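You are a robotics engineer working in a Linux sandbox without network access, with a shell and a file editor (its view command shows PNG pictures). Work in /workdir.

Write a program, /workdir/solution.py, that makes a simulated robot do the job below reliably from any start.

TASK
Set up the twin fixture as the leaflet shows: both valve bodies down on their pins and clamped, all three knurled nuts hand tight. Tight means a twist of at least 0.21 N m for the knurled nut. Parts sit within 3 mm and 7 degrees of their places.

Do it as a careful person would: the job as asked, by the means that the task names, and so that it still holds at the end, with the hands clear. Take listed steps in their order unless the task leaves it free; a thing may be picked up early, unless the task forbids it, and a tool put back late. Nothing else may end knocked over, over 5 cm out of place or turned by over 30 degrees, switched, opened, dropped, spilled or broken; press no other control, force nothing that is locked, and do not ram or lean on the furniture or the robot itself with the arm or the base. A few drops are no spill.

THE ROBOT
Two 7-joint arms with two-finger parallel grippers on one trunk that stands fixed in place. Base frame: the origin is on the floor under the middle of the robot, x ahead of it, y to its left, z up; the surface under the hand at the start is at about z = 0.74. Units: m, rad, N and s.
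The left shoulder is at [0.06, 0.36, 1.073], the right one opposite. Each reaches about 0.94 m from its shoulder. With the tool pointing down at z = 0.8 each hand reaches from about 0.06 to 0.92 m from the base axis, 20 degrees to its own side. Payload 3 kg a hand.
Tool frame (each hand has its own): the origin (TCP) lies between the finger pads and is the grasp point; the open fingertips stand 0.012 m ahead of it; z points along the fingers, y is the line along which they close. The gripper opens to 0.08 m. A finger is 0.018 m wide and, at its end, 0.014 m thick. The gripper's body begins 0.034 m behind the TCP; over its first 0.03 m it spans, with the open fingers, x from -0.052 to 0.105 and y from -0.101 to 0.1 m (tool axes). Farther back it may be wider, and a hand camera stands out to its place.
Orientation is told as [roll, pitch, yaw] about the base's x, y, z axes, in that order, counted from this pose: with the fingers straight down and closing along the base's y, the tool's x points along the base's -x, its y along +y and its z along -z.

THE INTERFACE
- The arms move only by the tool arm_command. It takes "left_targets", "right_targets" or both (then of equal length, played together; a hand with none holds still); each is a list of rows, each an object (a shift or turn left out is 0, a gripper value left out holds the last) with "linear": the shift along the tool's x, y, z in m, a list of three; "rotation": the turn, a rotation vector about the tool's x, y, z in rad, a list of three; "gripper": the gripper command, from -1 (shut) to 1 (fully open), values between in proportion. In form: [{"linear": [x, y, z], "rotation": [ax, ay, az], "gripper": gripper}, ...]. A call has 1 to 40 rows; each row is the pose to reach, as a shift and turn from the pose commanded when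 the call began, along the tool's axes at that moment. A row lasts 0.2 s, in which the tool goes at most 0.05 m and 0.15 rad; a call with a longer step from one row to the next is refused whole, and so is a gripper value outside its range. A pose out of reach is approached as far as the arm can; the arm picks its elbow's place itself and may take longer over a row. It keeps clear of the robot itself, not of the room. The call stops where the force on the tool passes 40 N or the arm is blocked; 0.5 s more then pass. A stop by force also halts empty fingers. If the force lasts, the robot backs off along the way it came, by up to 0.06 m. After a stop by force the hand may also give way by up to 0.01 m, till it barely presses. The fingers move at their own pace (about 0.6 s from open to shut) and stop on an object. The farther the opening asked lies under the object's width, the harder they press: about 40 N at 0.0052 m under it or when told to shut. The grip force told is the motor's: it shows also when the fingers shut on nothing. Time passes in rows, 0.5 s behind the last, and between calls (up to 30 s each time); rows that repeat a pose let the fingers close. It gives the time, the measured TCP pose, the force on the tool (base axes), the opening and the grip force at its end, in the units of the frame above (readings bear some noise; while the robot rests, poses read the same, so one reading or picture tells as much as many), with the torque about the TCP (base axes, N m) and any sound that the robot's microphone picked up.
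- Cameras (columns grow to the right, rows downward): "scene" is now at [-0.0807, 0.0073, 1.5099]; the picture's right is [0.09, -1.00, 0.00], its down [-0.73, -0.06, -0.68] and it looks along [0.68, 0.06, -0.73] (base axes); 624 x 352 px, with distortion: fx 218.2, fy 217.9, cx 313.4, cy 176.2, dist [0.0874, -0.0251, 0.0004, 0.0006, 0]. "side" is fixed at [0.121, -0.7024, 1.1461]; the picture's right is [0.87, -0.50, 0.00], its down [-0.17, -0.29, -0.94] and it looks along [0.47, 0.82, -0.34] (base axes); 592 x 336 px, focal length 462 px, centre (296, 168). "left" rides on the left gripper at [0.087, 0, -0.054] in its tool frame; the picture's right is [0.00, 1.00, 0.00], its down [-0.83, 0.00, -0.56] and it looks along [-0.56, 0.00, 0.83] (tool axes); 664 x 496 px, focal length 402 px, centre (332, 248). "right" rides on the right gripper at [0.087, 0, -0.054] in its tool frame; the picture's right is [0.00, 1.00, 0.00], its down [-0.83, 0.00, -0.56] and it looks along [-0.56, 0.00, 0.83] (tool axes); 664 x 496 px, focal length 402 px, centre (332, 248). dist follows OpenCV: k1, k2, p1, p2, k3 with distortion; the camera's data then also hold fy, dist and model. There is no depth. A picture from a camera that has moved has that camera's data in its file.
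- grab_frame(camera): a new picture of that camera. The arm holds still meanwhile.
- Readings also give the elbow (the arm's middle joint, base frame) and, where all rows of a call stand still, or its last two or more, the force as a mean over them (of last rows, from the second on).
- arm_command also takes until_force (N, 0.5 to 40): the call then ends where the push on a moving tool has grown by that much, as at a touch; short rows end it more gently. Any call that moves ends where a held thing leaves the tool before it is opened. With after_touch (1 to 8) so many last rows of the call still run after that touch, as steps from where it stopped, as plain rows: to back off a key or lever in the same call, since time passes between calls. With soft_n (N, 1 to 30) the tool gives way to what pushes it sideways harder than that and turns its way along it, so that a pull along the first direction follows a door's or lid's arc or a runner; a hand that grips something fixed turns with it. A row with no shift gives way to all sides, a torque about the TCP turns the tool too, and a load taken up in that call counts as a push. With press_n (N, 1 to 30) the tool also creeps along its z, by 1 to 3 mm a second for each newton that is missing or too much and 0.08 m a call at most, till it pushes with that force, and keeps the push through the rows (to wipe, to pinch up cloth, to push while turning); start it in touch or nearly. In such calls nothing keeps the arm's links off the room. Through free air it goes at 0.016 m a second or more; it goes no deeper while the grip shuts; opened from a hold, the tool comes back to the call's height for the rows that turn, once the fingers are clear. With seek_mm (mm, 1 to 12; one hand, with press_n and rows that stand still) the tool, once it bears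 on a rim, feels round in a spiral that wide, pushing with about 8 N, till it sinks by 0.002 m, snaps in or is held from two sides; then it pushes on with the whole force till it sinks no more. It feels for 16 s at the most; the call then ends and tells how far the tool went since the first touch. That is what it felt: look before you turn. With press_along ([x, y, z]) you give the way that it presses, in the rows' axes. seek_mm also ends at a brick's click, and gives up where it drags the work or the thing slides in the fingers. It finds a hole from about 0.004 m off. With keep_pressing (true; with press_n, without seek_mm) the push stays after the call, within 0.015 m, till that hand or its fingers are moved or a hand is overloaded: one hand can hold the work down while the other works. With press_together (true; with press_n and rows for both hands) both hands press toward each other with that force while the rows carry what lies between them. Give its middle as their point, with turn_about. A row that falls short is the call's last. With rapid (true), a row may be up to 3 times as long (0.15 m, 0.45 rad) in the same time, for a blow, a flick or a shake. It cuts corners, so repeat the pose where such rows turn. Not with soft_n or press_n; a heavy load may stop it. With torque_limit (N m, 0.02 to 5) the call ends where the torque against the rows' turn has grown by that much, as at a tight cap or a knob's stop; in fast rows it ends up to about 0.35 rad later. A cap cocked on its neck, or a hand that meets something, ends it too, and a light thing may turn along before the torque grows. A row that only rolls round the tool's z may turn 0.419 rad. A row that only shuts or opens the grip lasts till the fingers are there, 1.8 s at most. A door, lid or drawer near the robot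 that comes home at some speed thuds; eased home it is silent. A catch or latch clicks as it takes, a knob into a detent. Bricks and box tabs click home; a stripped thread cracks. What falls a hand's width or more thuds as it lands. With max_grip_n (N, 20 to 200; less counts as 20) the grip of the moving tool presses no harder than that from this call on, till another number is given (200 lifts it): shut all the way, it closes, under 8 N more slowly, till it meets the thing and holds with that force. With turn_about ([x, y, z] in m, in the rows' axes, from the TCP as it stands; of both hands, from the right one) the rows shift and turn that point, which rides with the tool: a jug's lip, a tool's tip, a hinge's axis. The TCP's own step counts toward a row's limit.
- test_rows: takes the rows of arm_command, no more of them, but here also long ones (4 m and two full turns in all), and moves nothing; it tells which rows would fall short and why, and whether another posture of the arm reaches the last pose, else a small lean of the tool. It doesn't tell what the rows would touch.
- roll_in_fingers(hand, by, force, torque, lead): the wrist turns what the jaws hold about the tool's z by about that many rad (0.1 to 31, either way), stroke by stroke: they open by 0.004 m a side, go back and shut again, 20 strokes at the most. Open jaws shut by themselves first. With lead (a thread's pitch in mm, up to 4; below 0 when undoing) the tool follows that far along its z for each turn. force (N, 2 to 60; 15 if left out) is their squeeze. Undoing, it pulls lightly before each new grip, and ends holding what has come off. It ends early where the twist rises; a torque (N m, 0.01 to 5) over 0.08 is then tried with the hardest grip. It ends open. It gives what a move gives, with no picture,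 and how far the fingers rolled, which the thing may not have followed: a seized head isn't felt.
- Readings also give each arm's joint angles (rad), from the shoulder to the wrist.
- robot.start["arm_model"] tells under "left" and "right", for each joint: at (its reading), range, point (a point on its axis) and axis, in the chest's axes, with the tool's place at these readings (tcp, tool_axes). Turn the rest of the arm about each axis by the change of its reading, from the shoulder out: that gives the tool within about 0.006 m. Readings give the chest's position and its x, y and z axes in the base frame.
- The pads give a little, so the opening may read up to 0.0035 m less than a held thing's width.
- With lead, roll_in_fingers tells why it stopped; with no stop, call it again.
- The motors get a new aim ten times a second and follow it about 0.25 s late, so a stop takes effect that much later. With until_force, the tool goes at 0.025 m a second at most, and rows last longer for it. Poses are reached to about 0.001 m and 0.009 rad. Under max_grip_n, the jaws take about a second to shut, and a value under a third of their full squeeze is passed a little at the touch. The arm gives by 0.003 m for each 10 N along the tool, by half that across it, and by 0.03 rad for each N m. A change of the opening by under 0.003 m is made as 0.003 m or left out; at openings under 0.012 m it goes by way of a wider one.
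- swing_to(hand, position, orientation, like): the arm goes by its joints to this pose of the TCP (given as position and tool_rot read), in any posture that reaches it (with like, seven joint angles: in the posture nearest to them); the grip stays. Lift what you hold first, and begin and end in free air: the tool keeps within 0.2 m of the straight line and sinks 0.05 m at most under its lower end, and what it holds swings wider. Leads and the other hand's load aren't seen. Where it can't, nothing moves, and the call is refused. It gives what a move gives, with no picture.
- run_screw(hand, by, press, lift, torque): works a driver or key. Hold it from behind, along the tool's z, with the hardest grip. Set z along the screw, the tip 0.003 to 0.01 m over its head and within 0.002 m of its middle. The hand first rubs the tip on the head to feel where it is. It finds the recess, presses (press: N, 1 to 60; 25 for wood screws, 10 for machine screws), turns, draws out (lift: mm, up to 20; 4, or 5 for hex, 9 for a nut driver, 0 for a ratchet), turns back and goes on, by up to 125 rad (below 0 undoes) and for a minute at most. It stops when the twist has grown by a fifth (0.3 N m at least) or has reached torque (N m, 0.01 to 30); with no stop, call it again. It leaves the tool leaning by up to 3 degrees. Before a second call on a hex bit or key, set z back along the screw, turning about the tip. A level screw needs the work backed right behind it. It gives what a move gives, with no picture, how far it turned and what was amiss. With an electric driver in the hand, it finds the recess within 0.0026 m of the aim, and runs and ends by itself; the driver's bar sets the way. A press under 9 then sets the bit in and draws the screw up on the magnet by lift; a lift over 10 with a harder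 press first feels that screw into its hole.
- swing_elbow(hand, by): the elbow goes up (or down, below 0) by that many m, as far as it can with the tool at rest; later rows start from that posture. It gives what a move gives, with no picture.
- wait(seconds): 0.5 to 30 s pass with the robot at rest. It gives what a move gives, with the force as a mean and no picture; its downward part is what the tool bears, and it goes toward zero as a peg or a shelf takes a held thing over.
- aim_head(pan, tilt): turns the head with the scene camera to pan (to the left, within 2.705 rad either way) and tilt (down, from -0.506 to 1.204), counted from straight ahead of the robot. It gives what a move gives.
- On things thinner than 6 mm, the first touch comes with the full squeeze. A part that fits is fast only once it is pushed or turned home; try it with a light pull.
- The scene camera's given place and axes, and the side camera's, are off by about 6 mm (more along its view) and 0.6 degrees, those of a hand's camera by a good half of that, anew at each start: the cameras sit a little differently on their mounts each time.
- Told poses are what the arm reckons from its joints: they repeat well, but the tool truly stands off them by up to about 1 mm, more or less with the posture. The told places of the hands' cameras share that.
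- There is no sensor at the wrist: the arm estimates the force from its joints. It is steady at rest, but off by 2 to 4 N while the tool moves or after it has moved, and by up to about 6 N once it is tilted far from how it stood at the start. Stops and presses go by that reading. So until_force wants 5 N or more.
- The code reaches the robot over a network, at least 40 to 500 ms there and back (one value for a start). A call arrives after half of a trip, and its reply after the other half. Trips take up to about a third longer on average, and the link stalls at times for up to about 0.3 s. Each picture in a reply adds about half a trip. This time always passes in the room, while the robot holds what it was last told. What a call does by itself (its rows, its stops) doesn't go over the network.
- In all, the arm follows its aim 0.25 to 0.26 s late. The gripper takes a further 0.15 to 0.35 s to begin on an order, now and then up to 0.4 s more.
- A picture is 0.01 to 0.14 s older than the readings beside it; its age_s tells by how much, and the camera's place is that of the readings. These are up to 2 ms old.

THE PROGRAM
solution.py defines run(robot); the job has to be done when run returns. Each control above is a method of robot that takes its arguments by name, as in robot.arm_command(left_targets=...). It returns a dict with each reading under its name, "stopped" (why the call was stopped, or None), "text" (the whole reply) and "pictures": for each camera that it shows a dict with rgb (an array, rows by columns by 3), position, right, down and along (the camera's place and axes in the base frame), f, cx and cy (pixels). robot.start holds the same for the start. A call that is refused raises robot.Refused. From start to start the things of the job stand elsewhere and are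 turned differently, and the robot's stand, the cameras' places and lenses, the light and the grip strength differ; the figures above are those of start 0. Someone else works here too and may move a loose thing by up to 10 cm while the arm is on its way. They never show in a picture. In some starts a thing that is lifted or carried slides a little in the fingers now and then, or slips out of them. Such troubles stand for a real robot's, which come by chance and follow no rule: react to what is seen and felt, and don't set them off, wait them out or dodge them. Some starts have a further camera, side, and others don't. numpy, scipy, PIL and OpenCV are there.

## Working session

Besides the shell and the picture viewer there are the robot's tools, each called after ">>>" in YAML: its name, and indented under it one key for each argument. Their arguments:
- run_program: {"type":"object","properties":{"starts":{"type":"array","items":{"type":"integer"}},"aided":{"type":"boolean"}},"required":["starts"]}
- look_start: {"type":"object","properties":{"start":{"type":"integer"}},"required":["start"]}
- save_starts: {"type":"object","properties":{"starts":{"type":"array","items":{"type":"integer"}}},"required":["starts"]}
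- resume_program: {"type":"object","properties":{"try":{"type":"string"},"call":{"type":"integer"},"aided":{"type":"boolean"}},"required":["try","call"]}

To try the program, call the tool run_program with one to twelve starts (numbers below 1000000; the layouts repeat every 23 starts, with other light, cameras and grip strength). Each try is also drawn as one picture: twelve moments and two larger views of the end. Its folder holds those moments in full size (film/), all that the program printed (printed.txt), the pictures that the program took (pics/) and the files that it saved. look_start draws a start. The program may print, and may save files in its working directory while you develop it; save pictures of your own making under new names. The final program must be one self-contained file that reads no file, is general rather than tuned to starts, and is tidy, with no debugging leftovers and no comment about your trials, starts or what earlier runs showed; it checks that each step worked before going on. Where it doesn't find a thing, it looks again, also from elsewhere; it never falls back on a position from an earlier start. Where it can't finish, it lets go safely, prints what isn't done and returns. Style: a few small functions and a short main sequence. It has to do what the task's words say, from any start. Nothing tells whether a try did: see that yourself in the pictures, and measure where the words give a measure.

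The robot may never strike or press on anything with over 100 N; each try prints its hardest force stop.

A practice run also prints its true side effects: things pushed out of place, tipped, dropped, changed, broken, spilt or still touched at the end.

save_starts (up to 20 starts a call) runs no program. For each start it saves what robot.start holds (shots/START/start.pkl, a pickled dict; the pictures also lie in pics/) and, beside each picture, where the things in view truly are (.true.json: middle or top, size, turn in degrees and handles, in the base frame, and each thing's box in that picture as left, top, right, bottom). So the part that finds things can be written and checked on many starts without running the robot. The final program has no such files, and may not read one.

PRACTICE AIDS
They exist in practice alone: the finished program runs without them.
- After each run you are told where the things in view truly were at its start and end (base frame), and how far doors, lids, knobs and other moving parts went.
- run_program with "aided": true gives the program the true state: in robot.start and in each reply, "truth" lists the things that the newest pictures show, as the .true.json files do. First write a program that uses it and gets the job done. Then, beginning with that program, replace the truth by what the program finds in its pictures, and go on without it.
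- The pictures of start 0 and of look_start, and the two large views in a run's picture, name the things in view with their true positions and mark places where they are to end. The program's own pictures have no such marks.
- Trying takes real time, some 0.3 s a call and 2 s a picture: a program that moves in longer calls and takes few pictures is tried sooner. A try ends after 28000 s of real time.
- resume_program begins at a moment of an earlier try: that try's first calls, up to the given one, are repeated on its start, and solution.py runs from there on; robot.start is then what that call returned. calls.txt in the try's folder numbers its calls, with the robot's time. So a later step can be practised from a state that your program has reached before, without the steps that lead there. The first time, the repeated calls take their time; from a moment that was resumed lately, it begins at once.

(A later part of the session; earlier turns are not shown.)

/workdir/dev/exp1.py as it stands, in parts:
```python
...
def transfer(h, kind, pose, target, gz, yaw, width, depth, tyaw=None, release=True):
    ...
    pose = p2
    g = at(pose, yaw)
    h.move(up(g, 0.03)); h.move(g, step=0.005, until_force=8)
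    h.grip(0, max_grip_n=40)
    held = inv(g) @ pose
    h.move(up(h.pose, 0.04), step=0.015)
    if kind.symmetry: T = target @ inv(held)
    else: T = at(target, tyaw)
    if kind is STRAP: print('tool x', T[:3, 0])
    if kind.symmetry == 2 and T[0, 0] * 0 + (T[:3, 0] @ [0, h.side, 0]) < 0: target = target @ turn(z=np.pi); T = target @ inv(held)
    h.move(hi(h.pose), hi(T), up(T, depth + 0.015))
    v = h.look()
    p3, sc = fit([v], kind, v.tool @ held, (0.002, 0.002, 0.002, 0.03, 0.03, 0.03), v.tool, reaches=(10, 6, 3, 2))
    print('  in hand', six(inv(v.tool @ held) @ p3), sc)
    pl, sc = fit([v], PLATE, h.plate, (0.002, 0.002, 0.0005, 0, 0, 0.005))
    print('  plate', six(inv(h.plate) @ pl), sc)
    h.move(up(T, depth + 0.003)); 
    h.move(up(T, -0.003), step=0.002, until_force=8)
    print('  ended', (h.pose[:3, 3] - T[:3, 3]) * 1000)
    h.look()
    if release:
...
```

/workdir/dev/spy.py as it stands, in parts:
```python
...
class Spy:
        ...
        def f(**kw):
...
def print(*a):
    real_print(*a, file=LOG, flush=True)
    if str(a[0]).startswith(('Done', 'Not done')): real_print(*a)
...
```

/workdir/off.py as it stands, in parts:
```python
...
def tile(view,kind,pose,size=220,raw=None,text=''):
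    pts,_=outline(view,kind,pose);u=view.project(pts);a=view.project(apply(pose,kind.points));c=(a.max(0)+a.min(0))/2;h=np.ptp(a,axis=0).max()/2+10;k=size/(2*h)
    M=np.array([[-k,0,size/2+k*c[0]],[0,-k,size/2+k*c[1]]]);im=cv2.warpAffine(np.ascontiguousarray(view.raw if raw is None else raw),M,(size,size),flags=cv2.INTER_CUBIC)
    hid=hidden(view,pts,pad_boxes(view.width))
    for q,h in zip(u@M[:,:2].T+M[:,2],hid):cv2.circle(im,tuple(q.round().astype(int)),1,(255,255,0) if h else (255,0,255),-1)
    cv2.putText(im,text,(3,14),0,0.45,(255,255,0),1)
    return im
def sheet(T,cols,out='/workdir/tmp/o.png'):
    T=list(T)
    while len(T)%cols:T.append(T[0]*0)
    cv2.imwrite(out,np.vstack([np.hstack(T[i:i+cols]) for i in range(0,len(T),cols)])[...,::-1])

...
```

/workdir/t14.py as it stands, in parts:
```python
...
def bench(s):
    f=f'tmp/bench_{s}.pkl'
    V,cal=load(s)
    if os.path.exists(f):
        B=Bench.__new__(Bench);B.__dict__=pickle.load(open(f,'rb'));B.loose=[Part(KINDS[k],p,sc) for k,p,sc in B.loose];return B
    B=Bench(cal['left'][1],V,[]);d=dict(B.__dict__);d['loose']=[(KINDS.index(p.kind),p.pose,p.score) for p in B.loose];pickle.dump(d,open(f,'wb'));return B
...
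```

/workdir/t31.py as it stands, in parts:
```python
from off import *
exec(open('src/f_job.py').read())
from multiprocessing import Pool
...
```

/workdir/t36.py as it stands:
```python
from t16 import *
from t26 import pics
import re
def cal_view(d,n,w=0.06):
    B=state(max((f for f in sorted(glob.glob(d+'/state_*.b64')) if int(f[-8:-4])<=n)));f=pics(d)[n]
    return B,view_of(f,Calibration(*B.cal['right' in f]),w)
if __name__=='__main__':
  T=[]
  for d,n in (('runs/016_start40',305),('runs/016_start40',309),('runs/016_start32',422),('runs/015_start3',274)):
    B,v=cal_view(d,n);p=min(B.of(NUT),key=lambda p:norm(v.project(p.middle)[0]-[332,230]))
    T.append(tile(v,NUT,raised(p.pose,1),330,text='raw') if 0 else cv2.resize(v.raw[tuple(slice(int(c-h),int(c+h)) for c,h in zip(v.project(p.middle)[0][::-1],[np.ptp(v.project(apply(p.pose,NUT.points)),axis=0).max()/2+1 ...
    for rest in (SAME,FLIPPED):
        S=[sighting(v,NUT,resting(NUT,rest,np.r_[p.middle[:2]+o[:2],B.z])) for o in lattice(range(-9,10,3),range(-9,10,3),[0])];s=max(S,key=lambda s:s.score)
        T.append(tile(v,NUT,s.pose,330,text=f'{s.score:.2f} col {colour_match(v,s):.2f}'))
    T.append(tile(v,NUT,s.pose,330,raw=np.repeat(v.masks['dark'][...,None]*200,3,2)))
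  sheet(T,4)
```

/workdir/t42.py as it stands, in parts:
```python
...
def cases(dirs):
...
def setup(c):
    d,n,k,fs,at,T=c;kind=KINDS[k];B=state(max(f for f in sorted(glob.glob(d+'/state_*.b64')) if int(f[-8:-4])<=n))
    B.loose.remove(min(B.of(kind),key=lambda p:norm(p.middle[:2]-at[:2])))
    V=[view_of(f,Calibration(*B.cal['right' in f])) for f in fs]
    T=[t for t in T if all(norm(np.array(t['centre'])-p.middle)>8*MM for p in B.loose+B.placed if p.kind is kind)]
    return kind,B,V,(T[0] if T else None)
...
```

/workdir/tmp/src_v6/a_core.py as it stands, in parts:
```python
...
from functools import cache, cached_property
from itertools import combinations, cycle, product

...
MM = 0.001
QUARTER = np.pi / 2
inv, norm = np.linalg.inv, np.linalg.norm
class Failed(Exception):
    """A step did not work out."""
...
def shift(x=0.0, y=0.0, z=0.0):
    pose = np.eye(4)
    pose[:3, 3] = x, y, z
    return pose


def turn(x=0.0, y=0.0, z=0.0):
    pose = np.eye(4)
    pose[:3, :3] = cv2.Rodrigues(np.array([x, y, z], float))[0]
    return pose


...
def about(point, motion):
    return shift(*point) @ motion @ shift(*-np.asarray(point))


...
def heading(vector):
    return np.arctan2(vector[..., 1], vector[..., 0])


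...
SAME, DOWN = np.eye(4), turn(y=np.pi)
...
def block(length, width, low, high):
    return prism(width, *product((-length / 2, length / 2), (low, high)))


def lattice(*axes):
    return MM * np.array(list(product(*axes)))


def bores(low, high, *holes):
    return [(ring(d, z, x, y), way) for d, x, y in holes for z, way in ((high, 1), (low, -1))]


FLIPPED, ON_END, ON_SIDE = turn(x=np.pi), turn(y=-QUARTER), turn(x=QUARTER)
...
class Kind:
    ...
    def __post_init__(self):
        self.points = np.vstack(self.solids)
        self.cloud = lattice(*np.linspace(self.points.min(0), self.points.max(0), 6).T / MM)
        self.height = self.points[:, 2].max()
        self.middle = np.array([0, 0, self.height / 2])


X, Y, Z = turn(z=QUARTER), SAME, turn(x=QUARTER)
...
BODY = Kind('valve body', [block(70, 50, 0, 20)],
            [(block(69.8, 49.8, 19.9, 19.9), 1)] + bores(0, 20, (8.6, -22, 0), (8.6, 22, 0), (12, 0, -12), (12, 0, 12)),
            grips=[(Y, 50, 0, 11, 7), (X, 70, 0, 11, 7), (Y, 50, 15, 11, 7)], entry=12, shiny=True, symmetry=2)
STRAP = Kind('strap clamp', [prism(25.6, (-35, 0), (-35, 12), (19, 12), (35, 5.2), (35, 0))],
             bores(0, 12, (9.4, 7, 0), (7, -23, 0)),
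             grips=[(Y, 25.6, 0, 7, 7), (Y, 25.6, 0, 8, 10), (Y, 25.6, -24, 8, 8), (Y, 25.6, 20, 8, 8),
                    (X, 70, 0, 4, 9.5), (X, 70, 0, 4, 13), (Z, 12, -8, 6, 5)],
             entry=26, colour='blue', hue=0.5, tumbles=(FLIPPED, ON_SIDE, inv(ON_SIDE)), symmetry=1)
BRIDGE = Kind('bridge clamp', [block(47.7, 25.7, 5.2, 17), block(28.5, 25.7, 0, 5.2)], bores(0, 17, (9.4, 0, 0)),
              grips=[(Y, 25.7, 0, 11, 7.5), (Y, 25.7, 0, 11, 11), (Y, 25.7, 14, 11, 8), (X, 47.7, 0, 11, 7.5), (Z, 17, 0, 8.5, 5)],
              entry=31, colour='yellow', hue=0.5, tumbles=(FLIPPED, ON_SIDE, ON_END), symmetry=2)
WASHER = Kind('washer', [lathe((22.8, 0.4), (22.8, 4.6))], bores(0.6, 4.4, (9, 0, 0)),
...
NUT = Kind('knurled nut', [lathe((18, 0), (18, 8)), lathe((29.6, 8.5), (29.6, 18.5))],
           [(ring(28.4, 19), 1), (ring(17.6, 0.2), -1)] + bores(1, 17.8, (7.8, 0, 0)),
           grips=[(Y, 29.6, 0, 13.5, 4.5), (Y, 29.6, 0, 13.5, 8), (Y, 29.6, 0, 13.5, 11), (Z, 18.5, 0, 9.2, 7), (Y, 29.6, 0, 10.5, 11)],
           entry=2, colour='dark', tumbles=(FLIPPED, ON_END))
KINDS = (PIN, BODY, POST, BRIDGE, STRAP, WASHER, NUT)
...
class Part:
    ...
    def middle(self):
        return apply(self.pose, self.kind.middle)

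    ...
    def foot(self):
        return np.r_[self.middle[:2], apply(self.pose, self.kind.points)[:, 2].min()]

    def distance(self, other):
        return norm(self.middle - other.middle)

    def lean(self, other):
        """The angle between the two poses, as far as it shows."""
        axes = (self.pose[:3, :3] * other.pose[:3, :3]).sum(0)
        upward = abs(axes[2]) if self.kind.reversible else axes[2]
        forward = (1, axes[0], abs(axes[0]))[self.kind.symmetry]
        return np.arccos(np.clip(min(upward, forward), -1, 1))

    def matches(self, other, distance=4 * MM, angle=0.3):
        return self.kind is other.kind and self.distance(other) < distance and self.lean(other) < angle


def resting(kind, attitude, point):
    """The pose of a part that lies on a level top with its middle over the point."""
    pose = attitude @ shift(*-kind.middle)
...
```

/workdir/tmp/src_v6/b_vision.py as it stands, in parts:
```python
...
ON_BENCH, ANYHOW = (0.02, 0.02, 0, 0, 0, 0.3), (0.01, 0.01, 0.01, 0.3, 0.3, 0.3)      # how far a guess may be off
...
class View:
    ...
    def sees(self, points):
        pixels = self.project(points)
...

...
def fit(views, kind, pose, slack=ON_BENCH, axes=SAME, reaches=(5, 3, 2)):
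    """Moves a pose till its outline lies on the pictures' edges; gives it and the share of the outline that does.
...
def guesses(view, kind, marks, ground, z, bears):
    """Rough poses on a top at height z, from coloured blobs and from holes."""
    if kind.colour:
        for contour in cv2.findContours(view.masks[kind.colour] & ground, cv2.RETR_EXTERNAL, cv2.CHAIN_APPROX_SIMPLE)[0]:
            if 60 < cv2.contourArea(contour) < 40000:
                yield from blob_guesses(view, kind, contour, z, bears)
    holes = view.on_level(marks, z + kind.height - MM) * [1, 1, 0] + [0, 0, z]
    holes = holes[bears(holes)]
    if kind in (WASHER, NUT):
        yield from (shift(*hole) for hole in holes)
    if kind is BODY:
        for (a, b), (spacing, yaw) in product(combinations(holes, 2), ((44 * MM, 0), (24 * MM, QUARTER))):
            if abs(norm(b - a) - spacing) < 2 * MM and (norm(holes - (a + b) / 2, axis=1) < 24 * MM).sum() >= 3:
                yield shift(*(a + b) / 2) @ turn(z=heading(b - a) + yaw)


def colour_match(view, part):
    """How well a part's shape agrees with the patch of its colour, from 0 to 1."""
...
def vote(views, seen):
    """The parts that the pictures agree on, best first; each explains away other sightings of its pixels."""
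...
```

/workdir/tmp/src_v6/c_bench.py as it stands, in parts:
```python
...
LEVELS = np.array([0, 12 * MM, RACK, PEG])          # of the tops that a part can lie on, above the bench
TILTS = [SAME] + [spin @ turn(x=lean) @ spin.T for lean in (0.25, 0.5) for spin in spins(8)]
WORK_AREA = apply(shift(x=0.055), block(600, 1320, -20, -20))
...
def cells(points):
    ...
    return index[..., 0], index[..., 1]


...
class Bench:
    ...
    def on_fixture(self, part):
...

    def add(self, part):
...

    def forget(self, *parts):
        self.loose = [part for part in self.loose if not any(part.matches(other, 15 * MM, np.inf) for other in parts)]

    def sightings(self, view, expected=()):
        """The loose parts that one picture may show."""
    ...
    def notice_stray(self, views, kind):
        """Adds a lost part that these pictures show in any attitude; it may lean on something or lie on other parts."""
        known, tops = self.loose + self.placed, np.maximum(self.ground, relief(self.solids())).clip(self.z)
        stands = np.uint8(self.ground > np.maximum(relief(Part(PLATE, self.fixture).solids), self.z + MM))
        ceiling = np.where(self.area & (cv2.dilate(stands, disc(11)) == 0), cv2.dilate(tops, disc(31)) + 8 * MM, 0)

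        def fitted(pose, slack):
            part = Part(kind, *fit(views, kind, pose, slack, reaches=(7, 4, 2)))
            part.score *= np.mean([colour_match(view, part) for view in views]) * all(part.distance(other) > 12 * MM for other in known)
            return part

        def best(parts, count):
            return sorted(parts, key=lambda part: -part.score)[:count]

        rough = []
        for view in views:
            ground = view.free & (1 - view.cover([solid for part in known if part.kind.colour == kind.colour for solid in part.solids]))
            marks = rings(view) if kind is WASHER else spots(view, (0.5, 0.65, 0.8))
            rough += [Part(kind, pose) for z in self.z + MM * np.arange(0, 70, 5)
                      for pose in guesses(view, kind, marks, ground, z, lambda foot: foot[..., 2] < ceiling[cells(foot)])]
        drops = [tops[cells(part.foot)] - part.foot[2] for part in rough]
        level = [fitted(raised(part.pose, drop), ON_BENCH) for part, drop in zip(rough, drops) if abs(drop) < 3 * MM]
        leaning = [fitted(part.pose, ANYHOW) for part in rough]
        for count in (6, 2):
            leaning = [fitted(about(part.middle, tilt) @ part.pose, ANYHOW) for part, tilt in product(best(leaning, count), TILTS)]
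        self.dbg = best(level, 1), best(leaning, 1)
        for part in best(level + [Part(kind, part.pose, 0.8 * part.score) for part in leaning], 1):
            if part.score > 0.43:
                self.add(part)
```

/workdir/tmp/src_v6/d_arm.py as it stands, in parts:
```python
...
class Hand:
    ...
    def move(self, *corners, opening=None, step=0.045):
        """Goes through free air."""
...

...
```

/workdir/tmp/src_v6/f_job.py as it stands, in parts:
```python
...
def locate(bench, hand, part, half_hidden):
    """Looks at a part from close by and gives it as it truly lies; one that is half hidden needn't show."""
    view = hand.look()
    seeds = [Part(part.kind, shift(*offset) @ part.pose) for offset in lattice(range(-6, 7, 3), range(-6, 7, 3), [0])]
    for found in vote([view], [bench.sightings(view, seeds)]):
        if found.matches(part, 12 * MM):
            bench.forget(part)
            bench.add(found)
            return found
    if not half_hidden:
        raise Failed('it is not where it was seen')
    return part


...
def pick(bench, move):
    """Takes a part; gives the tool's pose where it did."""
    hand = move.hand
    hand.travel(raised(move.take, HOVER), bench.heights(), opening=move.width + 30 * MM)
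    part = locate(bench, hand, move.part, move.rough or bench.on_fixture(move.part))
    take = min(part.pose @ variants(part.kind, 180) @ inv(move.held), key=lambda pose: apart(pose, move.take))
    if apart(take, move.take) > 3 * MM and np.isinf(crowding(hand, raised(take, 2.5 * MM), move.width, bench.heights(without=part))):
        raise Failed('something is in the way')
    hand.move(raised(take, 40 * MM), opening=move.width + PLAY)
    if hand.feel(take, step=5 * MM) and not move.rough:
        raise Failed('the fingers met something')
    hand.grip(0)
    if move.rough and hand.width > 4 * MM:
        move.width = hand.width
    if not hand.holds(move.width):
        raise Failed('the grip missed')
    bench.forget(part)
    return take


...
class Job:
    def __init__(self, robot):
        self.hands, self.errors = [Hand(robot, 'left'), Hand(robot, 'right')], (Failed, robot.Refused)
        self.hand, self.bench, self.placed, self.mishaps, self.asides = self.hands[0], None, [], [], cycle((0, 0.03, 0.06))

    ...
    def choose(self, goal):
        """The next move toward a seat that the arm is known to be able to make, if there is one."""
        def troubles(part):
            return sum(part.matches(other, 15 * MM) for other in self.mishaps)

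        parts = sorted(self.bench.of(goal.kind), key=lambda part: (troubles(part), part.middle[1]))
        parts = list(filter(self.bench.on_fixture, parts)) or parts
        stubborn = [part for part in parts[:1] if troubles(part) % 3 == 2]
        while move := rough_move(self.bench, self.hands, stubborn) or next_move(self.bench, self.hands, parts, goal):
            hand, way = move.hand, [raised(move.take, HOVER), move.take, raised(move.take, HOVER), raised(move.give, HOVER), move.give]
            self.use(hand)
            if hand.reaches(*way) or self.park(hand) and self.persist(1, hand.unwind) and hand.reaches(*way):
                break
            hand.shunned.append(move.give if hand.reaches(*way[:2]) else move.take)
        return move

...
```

View /workdir/tmp/o.png

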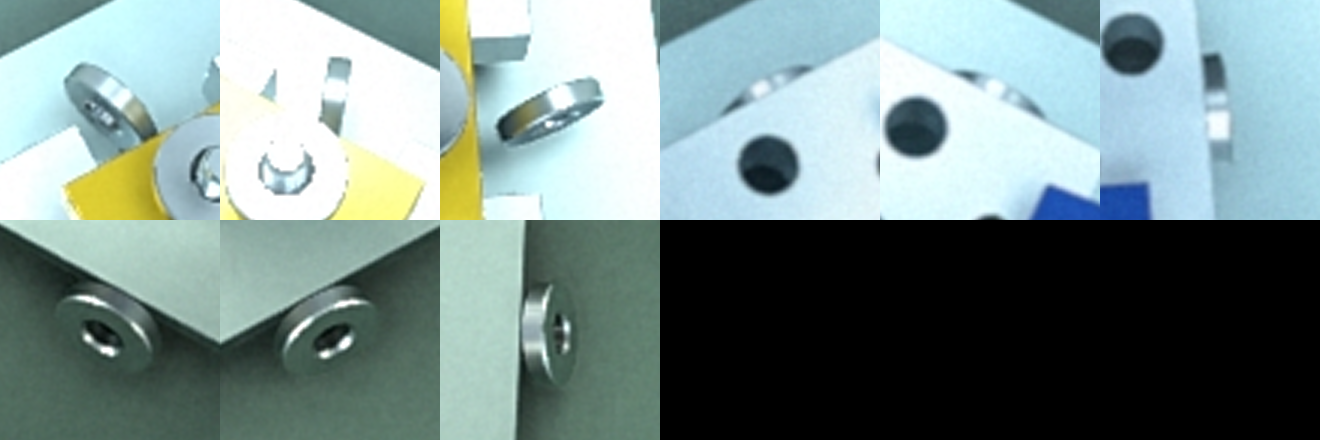

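```bash
cd /workdir; python3 - <<'E'
import re
def sub(f,a,b):
    s=open(f).read();assert s.count(a)==1,(f,a,s.count(a));open(f,'w').write(s.replace(a,b))
sub('src/a_core.py','from itertools import combinations, cycle, product','from itertools import combinations, cycle, permutations, product')
sub('src/a_core.py','''        self.middle = np.array([0, 0, self.height / 2])
''','''        self.middle = np.array([0, 0, self.height / 2])
        self.ways_up = [SAME] + [about(self.middle, FLIPPED) for rest in self.tumbles if rest is FLIPPED]
''')
sub('src/b_vision.py','''    if kind is BODY:
        for (a, b), (spacing''','''    if kind is STRAP:
        pairs = [(a, b) for a, b in permutations(holes, 2) if abs(norm(b - a) - 30 * MM) < 2 * MM]
        yield from (shift(*b) @ turn(z=heading(b - a)) @ shift(-7 * MM) for a, b in pairs)
    if kind is BODY:
        for (a, b), (spacing''')
sub('src/c_bench.py','for lean in (0.25, 0.5) for spin','for lean in (0.25, 0.5, 1.0) for spin')
sub('src/c_bench.py','''            part = Part(kind, *fit(views, kind, pose, slack, reaches=(7, 4, 2)))
            part.score *= np.mean([colour_match(view, part) for view in views]) * all(part.distance(other) > 12 * MM for other in known)
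            return part
''','''            part = Part(kind, *fit(views, kind, pose, slack, reaches=(7, 4, 2)))
            sunk = part.middle[2] - max(self.ground[cells(part.middle)], self.z) < np.ptp(kind.points, axis=0).min() / 2 - 3 * MM
            fits_in = not sunk and all(part.distance(other) > 12 * MM for other in known)
            return Part(kind, part.pose, fits_in * part.score * np.mean([colour_match(view, part) for view in views]))
''')
sub('src/c_bench.py','''        leaning = [fitted(part.pose, ANYHOW) for part in rough]
        for count in (6, 2):
            leaning = [fitted(about(part.middle, tilt) @ part.pose, ANYHOW) for part, tilt in product(best(leaning, count), TILTS)]
        self.dbg = best(level, 1), best(leaning, 1)
''','''        level = [fitted(part.pose @ way, ON_BENCH) for part, way in product(best(level, 3), kind.ways_up)]
        leaning = [fitted(part.pose, ANYHOW) for part in rough]
        for count, ways in ((6, [SAME]), (2, kind.ways_up)):
            leaning = [fitted(about(part.middle, tilt) @ part.pose @ way, ANYHOW)
                       for part, tilt, way in product(best(leaning, count), TILTS, ways)]
''')
sub('src/f_job.py','''    seeds = [Part(part.kind, shift(*offset) @ part.pose) for offset in lattice(range(-6, 7, 3), range(-6, 7, 3), [0])]
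''','''    offsets = lattice(range(-6, 7, 3), range(-6, 7, 3), [0])
    seeds = [Part(part.kind, shift(*offset) @ part.pose @ way) for offset, way in product(offsets, part.kind.ways_up)]
''')
sub('src/f_job.py','''move.part, move.rough or bench.on_fixture(move.part))''','''move.part, move.part.score > 0.4 and (move.rough or bench.on_fixture(move.part)))''')
sub('src/f_job.py','''        parts = list(filter(self.bench.on_fixture, parts)) or parts
''','''        parts = [part for part in parts if self.bench.on_fixture(part) and troubles(part) < 3] or parts
''')
E
export OMP_NUM_THREADS=1 OPENBLAS_NUM_THREADS=1; time python3 t43.py 018_14:466 018_12:198 018_8:716 018_20:343 018_18:316; python3 t48.py nut
```

```text
018_12:198 bridge tilt 180 | 0.75 z-0.7 t0 14s sees 3 at [-87.  -0. -12.]
018_14:466 washer tilt 117 10s sees 3 at [-62. 103.  -9.]
018_18:316 washer tilt 0 | 0.66 z-0.1 t0 11s sees 3 at [-32.   1.   2.]
018_20:343 strap  tilt 12 | 0.58 z-0.6 t13 17s sees 3 at [-108.  -72.   -8.]
018_8:716 knurle tilt 180 | 0.70 z-0.9 t180 45s sees 3 at [-46. 111.   8.]
3 of 5 mean time 19.354457998275755
017_start16 380 180 up 0.30 flip 0.39 z 0.000 
017_start16 402 180 up 0.31 flip 0.54 z 0.000 
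017_start16 413 180 up 0.32 flip 0.55 z 0.000 
017_start16 424 180 up 0.31 flip 0.54 z 0.000 
017_start16 435 180 up 0.33 flip 0.55 z 0.000 
017_start16 446 180 up 0.33 flip 0.54 z 0.000 
017_start16 457 180 up 0.31 flip 0.52 z 0.000 
017_start16 468 180 up 0.33 flip 0.53 z 0.000 
017_start16 479 180 up 0.33 flip 0.52 z 0.000 
017_start16 490 180 up 0.33 flip 0.51 z 0.000 
017_start16 501 180 up 0.31 flip 0.50 z 0.000 
017_start16 523 180 up 0.31 flip 0.57 z 0.000 
017_start16 534 180 up 0.30 flip 0.52 z 0.000 
017_start16 545 180 up 0.33 flip 0.57 z 0.000 
018_start8 687 180 up 0.23 flip 0.52 z 0.000 
018_start8 728 180 up 0.48 flip 0.22 z 0.010 BAD
real	1m7.025s
user	1m37.177s
sys	0m0.185s
```

```bash
cd /workdir; cat > t50.py <<'E'
from t42 import *
T=[]
for c in cases(sorted(glob.glob('runs/01[78]_*'))):
    if KINDS[c[2]] not in (BRIDGE,NUT,STRAP):continue
    kind,B,V,t=setup(c)
    if t is None or t['tilt'] not in (0,180) or not all(v.sees(np.array(t['centre'])) for v in V):continue
    p=np.array(t['centre']);z=B.z+min((0,20*MM,40*MM),key=lambda h:abs(p[2]-kind.height/2-B.z-h));o=[]
    if abs(p[2]-kind.height/2-z)>2*MM:continue
    for slack in (ON_BENCH,(0.02,0.02,0.002,0,0,0.3)):
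      for rest in (SAME,FLIPPED):
        F=[fit(V,kind,resting(kind,turn(z=np.radians(t['yaw'])+a)@rest,(*p[:2],z)),slack,reaches=(7,4,2)) for a in (0,np.pi)];q,s=max(F,key=lambda f:f[1])
        o.append(f'{s*np.mean([colour_match(v,Part(kind,q)) for v in V]):.2f}'+(f' dz{(Part(kind,q).foot[2]-z)*1e3:.1f}' if slack[2] else ''))
        if c[1]==198 and not slack[2]:T+=[tile(v,kind,q) for v in V]
    if t['tilt'] or kind is BRIDGE:print(c[0][5:],c[1],kind.name,t['tilt'],o)
sheet(T,6)
E
python3 t50.py
```

```text
017_start0 152 bridge clamp 180 ['0.61', '0.89', '0.62 dz-0.4', '0.89 dz0.4']
017_start11 234 bridge clamp 0 ['0.84', '0.40', '0.88 dz1.3', '0.57 dz4.1']
017_start16 325 knurled nut 180 ['0.33', '0.59', '0.57 dz-6.1', '0.60 dz1.3']
017_start18 172 bridge clamp 180 ['0.60', '0.82', '0.71 dz-1.9', '0.85 dz-0.3']
017_start18 239 strap clamp 180 ['0.75', '0.94', '0.77 dz0.3', '0.94 dz0.0']
017_start5 249 bridge clamp 0 ['0.81', '0.43', '0.81 dz-0.3', '0.48 dz4.0']
018_start11 237 bridge clamp 0 ['0.90', '0.67', '0.91 dz0.3', '0.74 dz3.0']
018_start12 198 bridge clamp 180 ['0.76', '0.66', '0.76 dz-0.7', '0.85 dz1.6']
018_start14 257 bridge clamp 0 ['0.88', '0.51', '0.88 dz0.2', '0.64 dz3.3']
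018_start18 171 bridge clamp 0 ['0.80', '0.47', '0.80 dz-0.3', '0.58 dz3.4']
018_start20 297 bridge clamp 0 ['0.86', '0.49', '0.86 dz0.2', '0.59 dz1.5']
018_start5 208 bridge clamp 0 ['0.77', '0.49', '0.78 dz0.5', '0.61 dz4.3']
018_start8 307 bridge clamp 0 ['0.73', '0.37', '0.76 dz0.9', '0.57 dz4.5']
018_start8 380 strap clamp 180 ['0.82', '0.94', '0.84 dz0.5', '0.95 dz0.2']
018_start8 659 knurled nut 180 ['0.43', '0.73', '0.60 dz-5.5', '0.74 dz0.4']
018_start8 716 knurled nut 180 ['0.33', '0.70', '0.52 dz-7.5', '0.75 dz-0.5']
```

View /workdir/tmp/o.png

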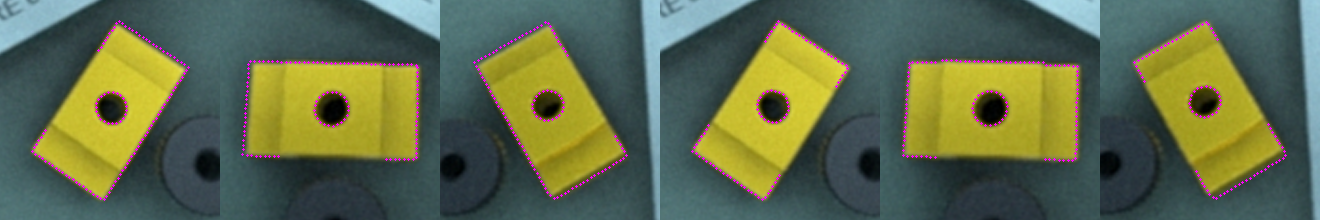

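```bash
cd /workdir; python3 - <<'E'
def sub(f,a,b):
    s=open(f).read();assert s.count(a)==1,(f,a,s.count(a));open(f,'w').write(s.replace(a,b))
sub('src/a_core.py','''block(28.5, 25.7, 0, 5.2)], bores(0, 17, (9.4, 0, 0)),
''','''block(28.5, 25.7, 0, 5.2)],
              [(block(28.5, 25.7, 0, 0), -1)] + bores(0, 17, (9.4, 0, 0)),
''')
E
python3 t50.py | grep bridge; python3 t48.py bridge
```

```text
017_start0 152 bridge clamp 180 ['0.61', '0.86', '0.62 dz-0.4', '0.86 dz0.1']
017_start11 234 bridge clamp 0 ['0.84', '0.46', '0.88 dz1.3', '0.51 dz1.6']
017_start18 172 bridge clamp 180 ['0.60', '0.84', '0.71 dz-1.9', '0.83 dz-0.2']
017_start5 249 bridge clamp 0 ['0.81', '0.44', '0.81 dz-0.3', '0.46 dz2.6']
018_start11 237 bridge clamp 0 ['0.90', '0.59', '0.91 dz0.3', '0.56 dz1.5']
018_start12 198 bridge clamp 180 ['0.76', '0.74', '0.76 dz-0.7', '0.81 dz1.4']
018_start14 257 bridge clamp 0 ['0.88', '0.54', '0.88 dz0.2', '0.54 dz2.0']
018_start18 171 bridge clamp 0 ['0.80', '0.51', '0.80 dz-0.3', '0.45 dz1.5']
018_start20 297 bridge clamp 0 ['0.86', '0.51', '0.86 dz0.2', '0.51 dz0.5']
018_start5 208 bridge clamp 0 ['0.77', '0.41', '0.78 dz0.5', '0.43 dz3.7']
018_start8 307 bridge clamp 0 ['0.73', '0.38', '0.76 dz0.9', '0.36 dz1.6']
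017_start18 183 180 up 0.53 flip 0.82 z -0.000 
018_start12 210 180 up 0.67 flip 0.89 z 0.000 
018_start12 221 180 up 0.54 flip 0.77 z 0.000 
```

```bash
cd /workdir; python3 - <<'E'
def sub(f,a,b):
    s=open(f).read();assert s.count(a)==1,(f,a,s.count(a));open(f,'w').write(s.replace(a,b))
sub('src/f_job.py','''    offsets = lattice(range(-6, 7, 3), range(-6, 7, 3), [0])
    seeds = [Part(part.kind, shift(*offset) @ part.pose @ way) for offset, way in product(offsets, part.kind.ways_up)]
    for found in vote([view], [bench.sightings(view, seeds)]):
        if found.matches(part, 12 * MM):
            bench.forget(part)
            bench.add(found)
            return found
''','''    offsets = lattice(range(-6, 7, 3), range(-6, 7, 3), [0])
    seeds = [Part(part.kind, shift(*offset) @ part.pose @ way) for offset, way in product(offsets, part.kind.ways_up)]
    for found in vote([view], [bench.sightings(view, seeds)]):
        if any(found.matches(seed, 6 * MM) for seed in seeds):
            bench.forget(part)
            bench.add(found)
            if found.lean(part) > QUARTER:
                raise Failed('it lies the other way up')
            return found
''')
sub('src/c_bench.py','''part.matches(other, 15 * MM, np.inf) for other in parts''','''part.matches(other, 15 * MM, QUARTER) for other in parts''')
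E
sed -i 's/getattr(b, .dbg., \[\])/[[p] for p in b.of(k)]/' dev/spy.py; grep -n "stray" dev/spy.py | cut -c1-250
export OMP_NUM_THREADS=1 OPENBLAS_NUM_THREADS=1; (python3 t43.py > tmp/t43.out 2>&1 &) ; cat brief.py; ./build.sh dev/full.py
```

```text
56:hook('notice_stray', lambda r, b, v, k: say('   stray', [(apply(inv(b.fixture), P[0].middle) * 1e3, round(float(P[0].score), 2), round(np.degrees(np.arccos(np.clip(P[0].pose[2, 2], -1, 1))))) for P in [[p] for p in b.of(k)] if P]), owner=Bench)
import sys,re,os
# anomalies only
for d in sys.argv[1:]:
    print('=====',d);last=None;shown=None;pecks=0
    for l in open(f'{d}/log.txt' if os.path.exists(f'{d}/log.txt') else f'{d}/printed.txt'):
        l=l.rstrip();t=re.sub(r'^#\d+ t\d+ ','',l);bad=False
        if not t.startswith('   ') and '->' in t and l.startswith('#'):
            last=l;pecks=0
            if 'STOPOVER' in t or float(re.search(r' c([\d.]+)',t)[1])>4:print(l);shown=l
            continue
        v=[float(x) for x in re.findall(r'-?\d+\.\d*',t)]
        if t.startswith('   located'):bad=max(map(abs,v[:3]))>5 or v[4]<0.5
        elif t.startswith('   in hand'):bad=max(map(abs,v[:3]))>2.6 or max(map(abs,v[3:6]))>2 or v[6]<0.55
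        elif t.startswith('   feel'):bad=v[2]>1.5 or (v[2]<-1.5 and 'washer' not in last)
        elif t.startswith('   seated'):bad=('False' in t and 'true' in t) or ('True' in t and v[3]<0.5)
        elif t.startswith('   roll'):bad=not(t.endswith('None') or 'asked' in t)
        elif t.startswith('survey'):l=l[:40]+l[l.index('leaflet'):];bad=True
        elif t.startswith('   twist'):l=l[:l.index('twist')+10]+f' strokes {l.count("|0|")} '+str(re.findall(r'\|(\d\d)\|',l)[:1]);bad=True
        elif t.startswith('   search'):l=l[:l.index('TRUE')][:150];bad=True
        elif 'STOP [' in t and 'left the tool' in t:l=l[:l.index(']')+1]+' SLIP';bad=True
        elif 'left the tool' in t:bad=False
        else:bad=True
        if bad:
            if last and shown!=last and not t.startswith(('end','Done','Not','   twist')):print(last);shown=last
            print(re.sub(r' +',' ',l.replace('array','').replace('; the commanded pose is now the measured one',''))[:230])
1432 solution.py
```

```bash
cd /workdir; python3 - <<'E'
def sub(f,a,b):
    s=open(f).read();assert s.count(a)==1,(f,a,s.count(a));open(f,'w').write(s.replace(a,b))
sub('src/f_job.py','(Failed, robot.Refused)','(Failed, ValueError, robot.Refused)')
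E
./build.sh dev/full.py; sleep 560; cat tmp/t43.out
```

```text
1432 solution.py
```

```bash
cd /workdir; for i in $(seq 57); do pgrep -f t43.py >/dev/null || break; sleep 10; done; cat tmp/t43.out
```

```text
(no output)
```

```bash
cd /workdir; ps aux | grep t43 | head; for i in $(seq 50); do pgrep -f "python3 t43.py" >/dev/null || break; [ -s tmp/t43.out ] && break; sleep 10; done; cat tmp/t43.out
```

```text
agent     8865  0.0  0.0   4320  2668 ?        S    00:19   0:00 grep t43
017_5:429 washer tilt 90 10s sees 3 at [29.  4. 11.]
018_12:198 bridge tilt 180 | 0.75 z-0.7 t0 18s sees 3 at [-87.  -0. -12.]
018_12:337 washer tilt 90 15s sees 3 at [ 27. -61.  11.]
018_14:466 washer tilt 117 14s sees 3 at [-62. 103.  -9.]
018_22:293 washer tilt 0 | 0.62 XX285 13s sees 3 at [-36. 105.   3.]
115 of 120 mean time 19.121028331915536
```

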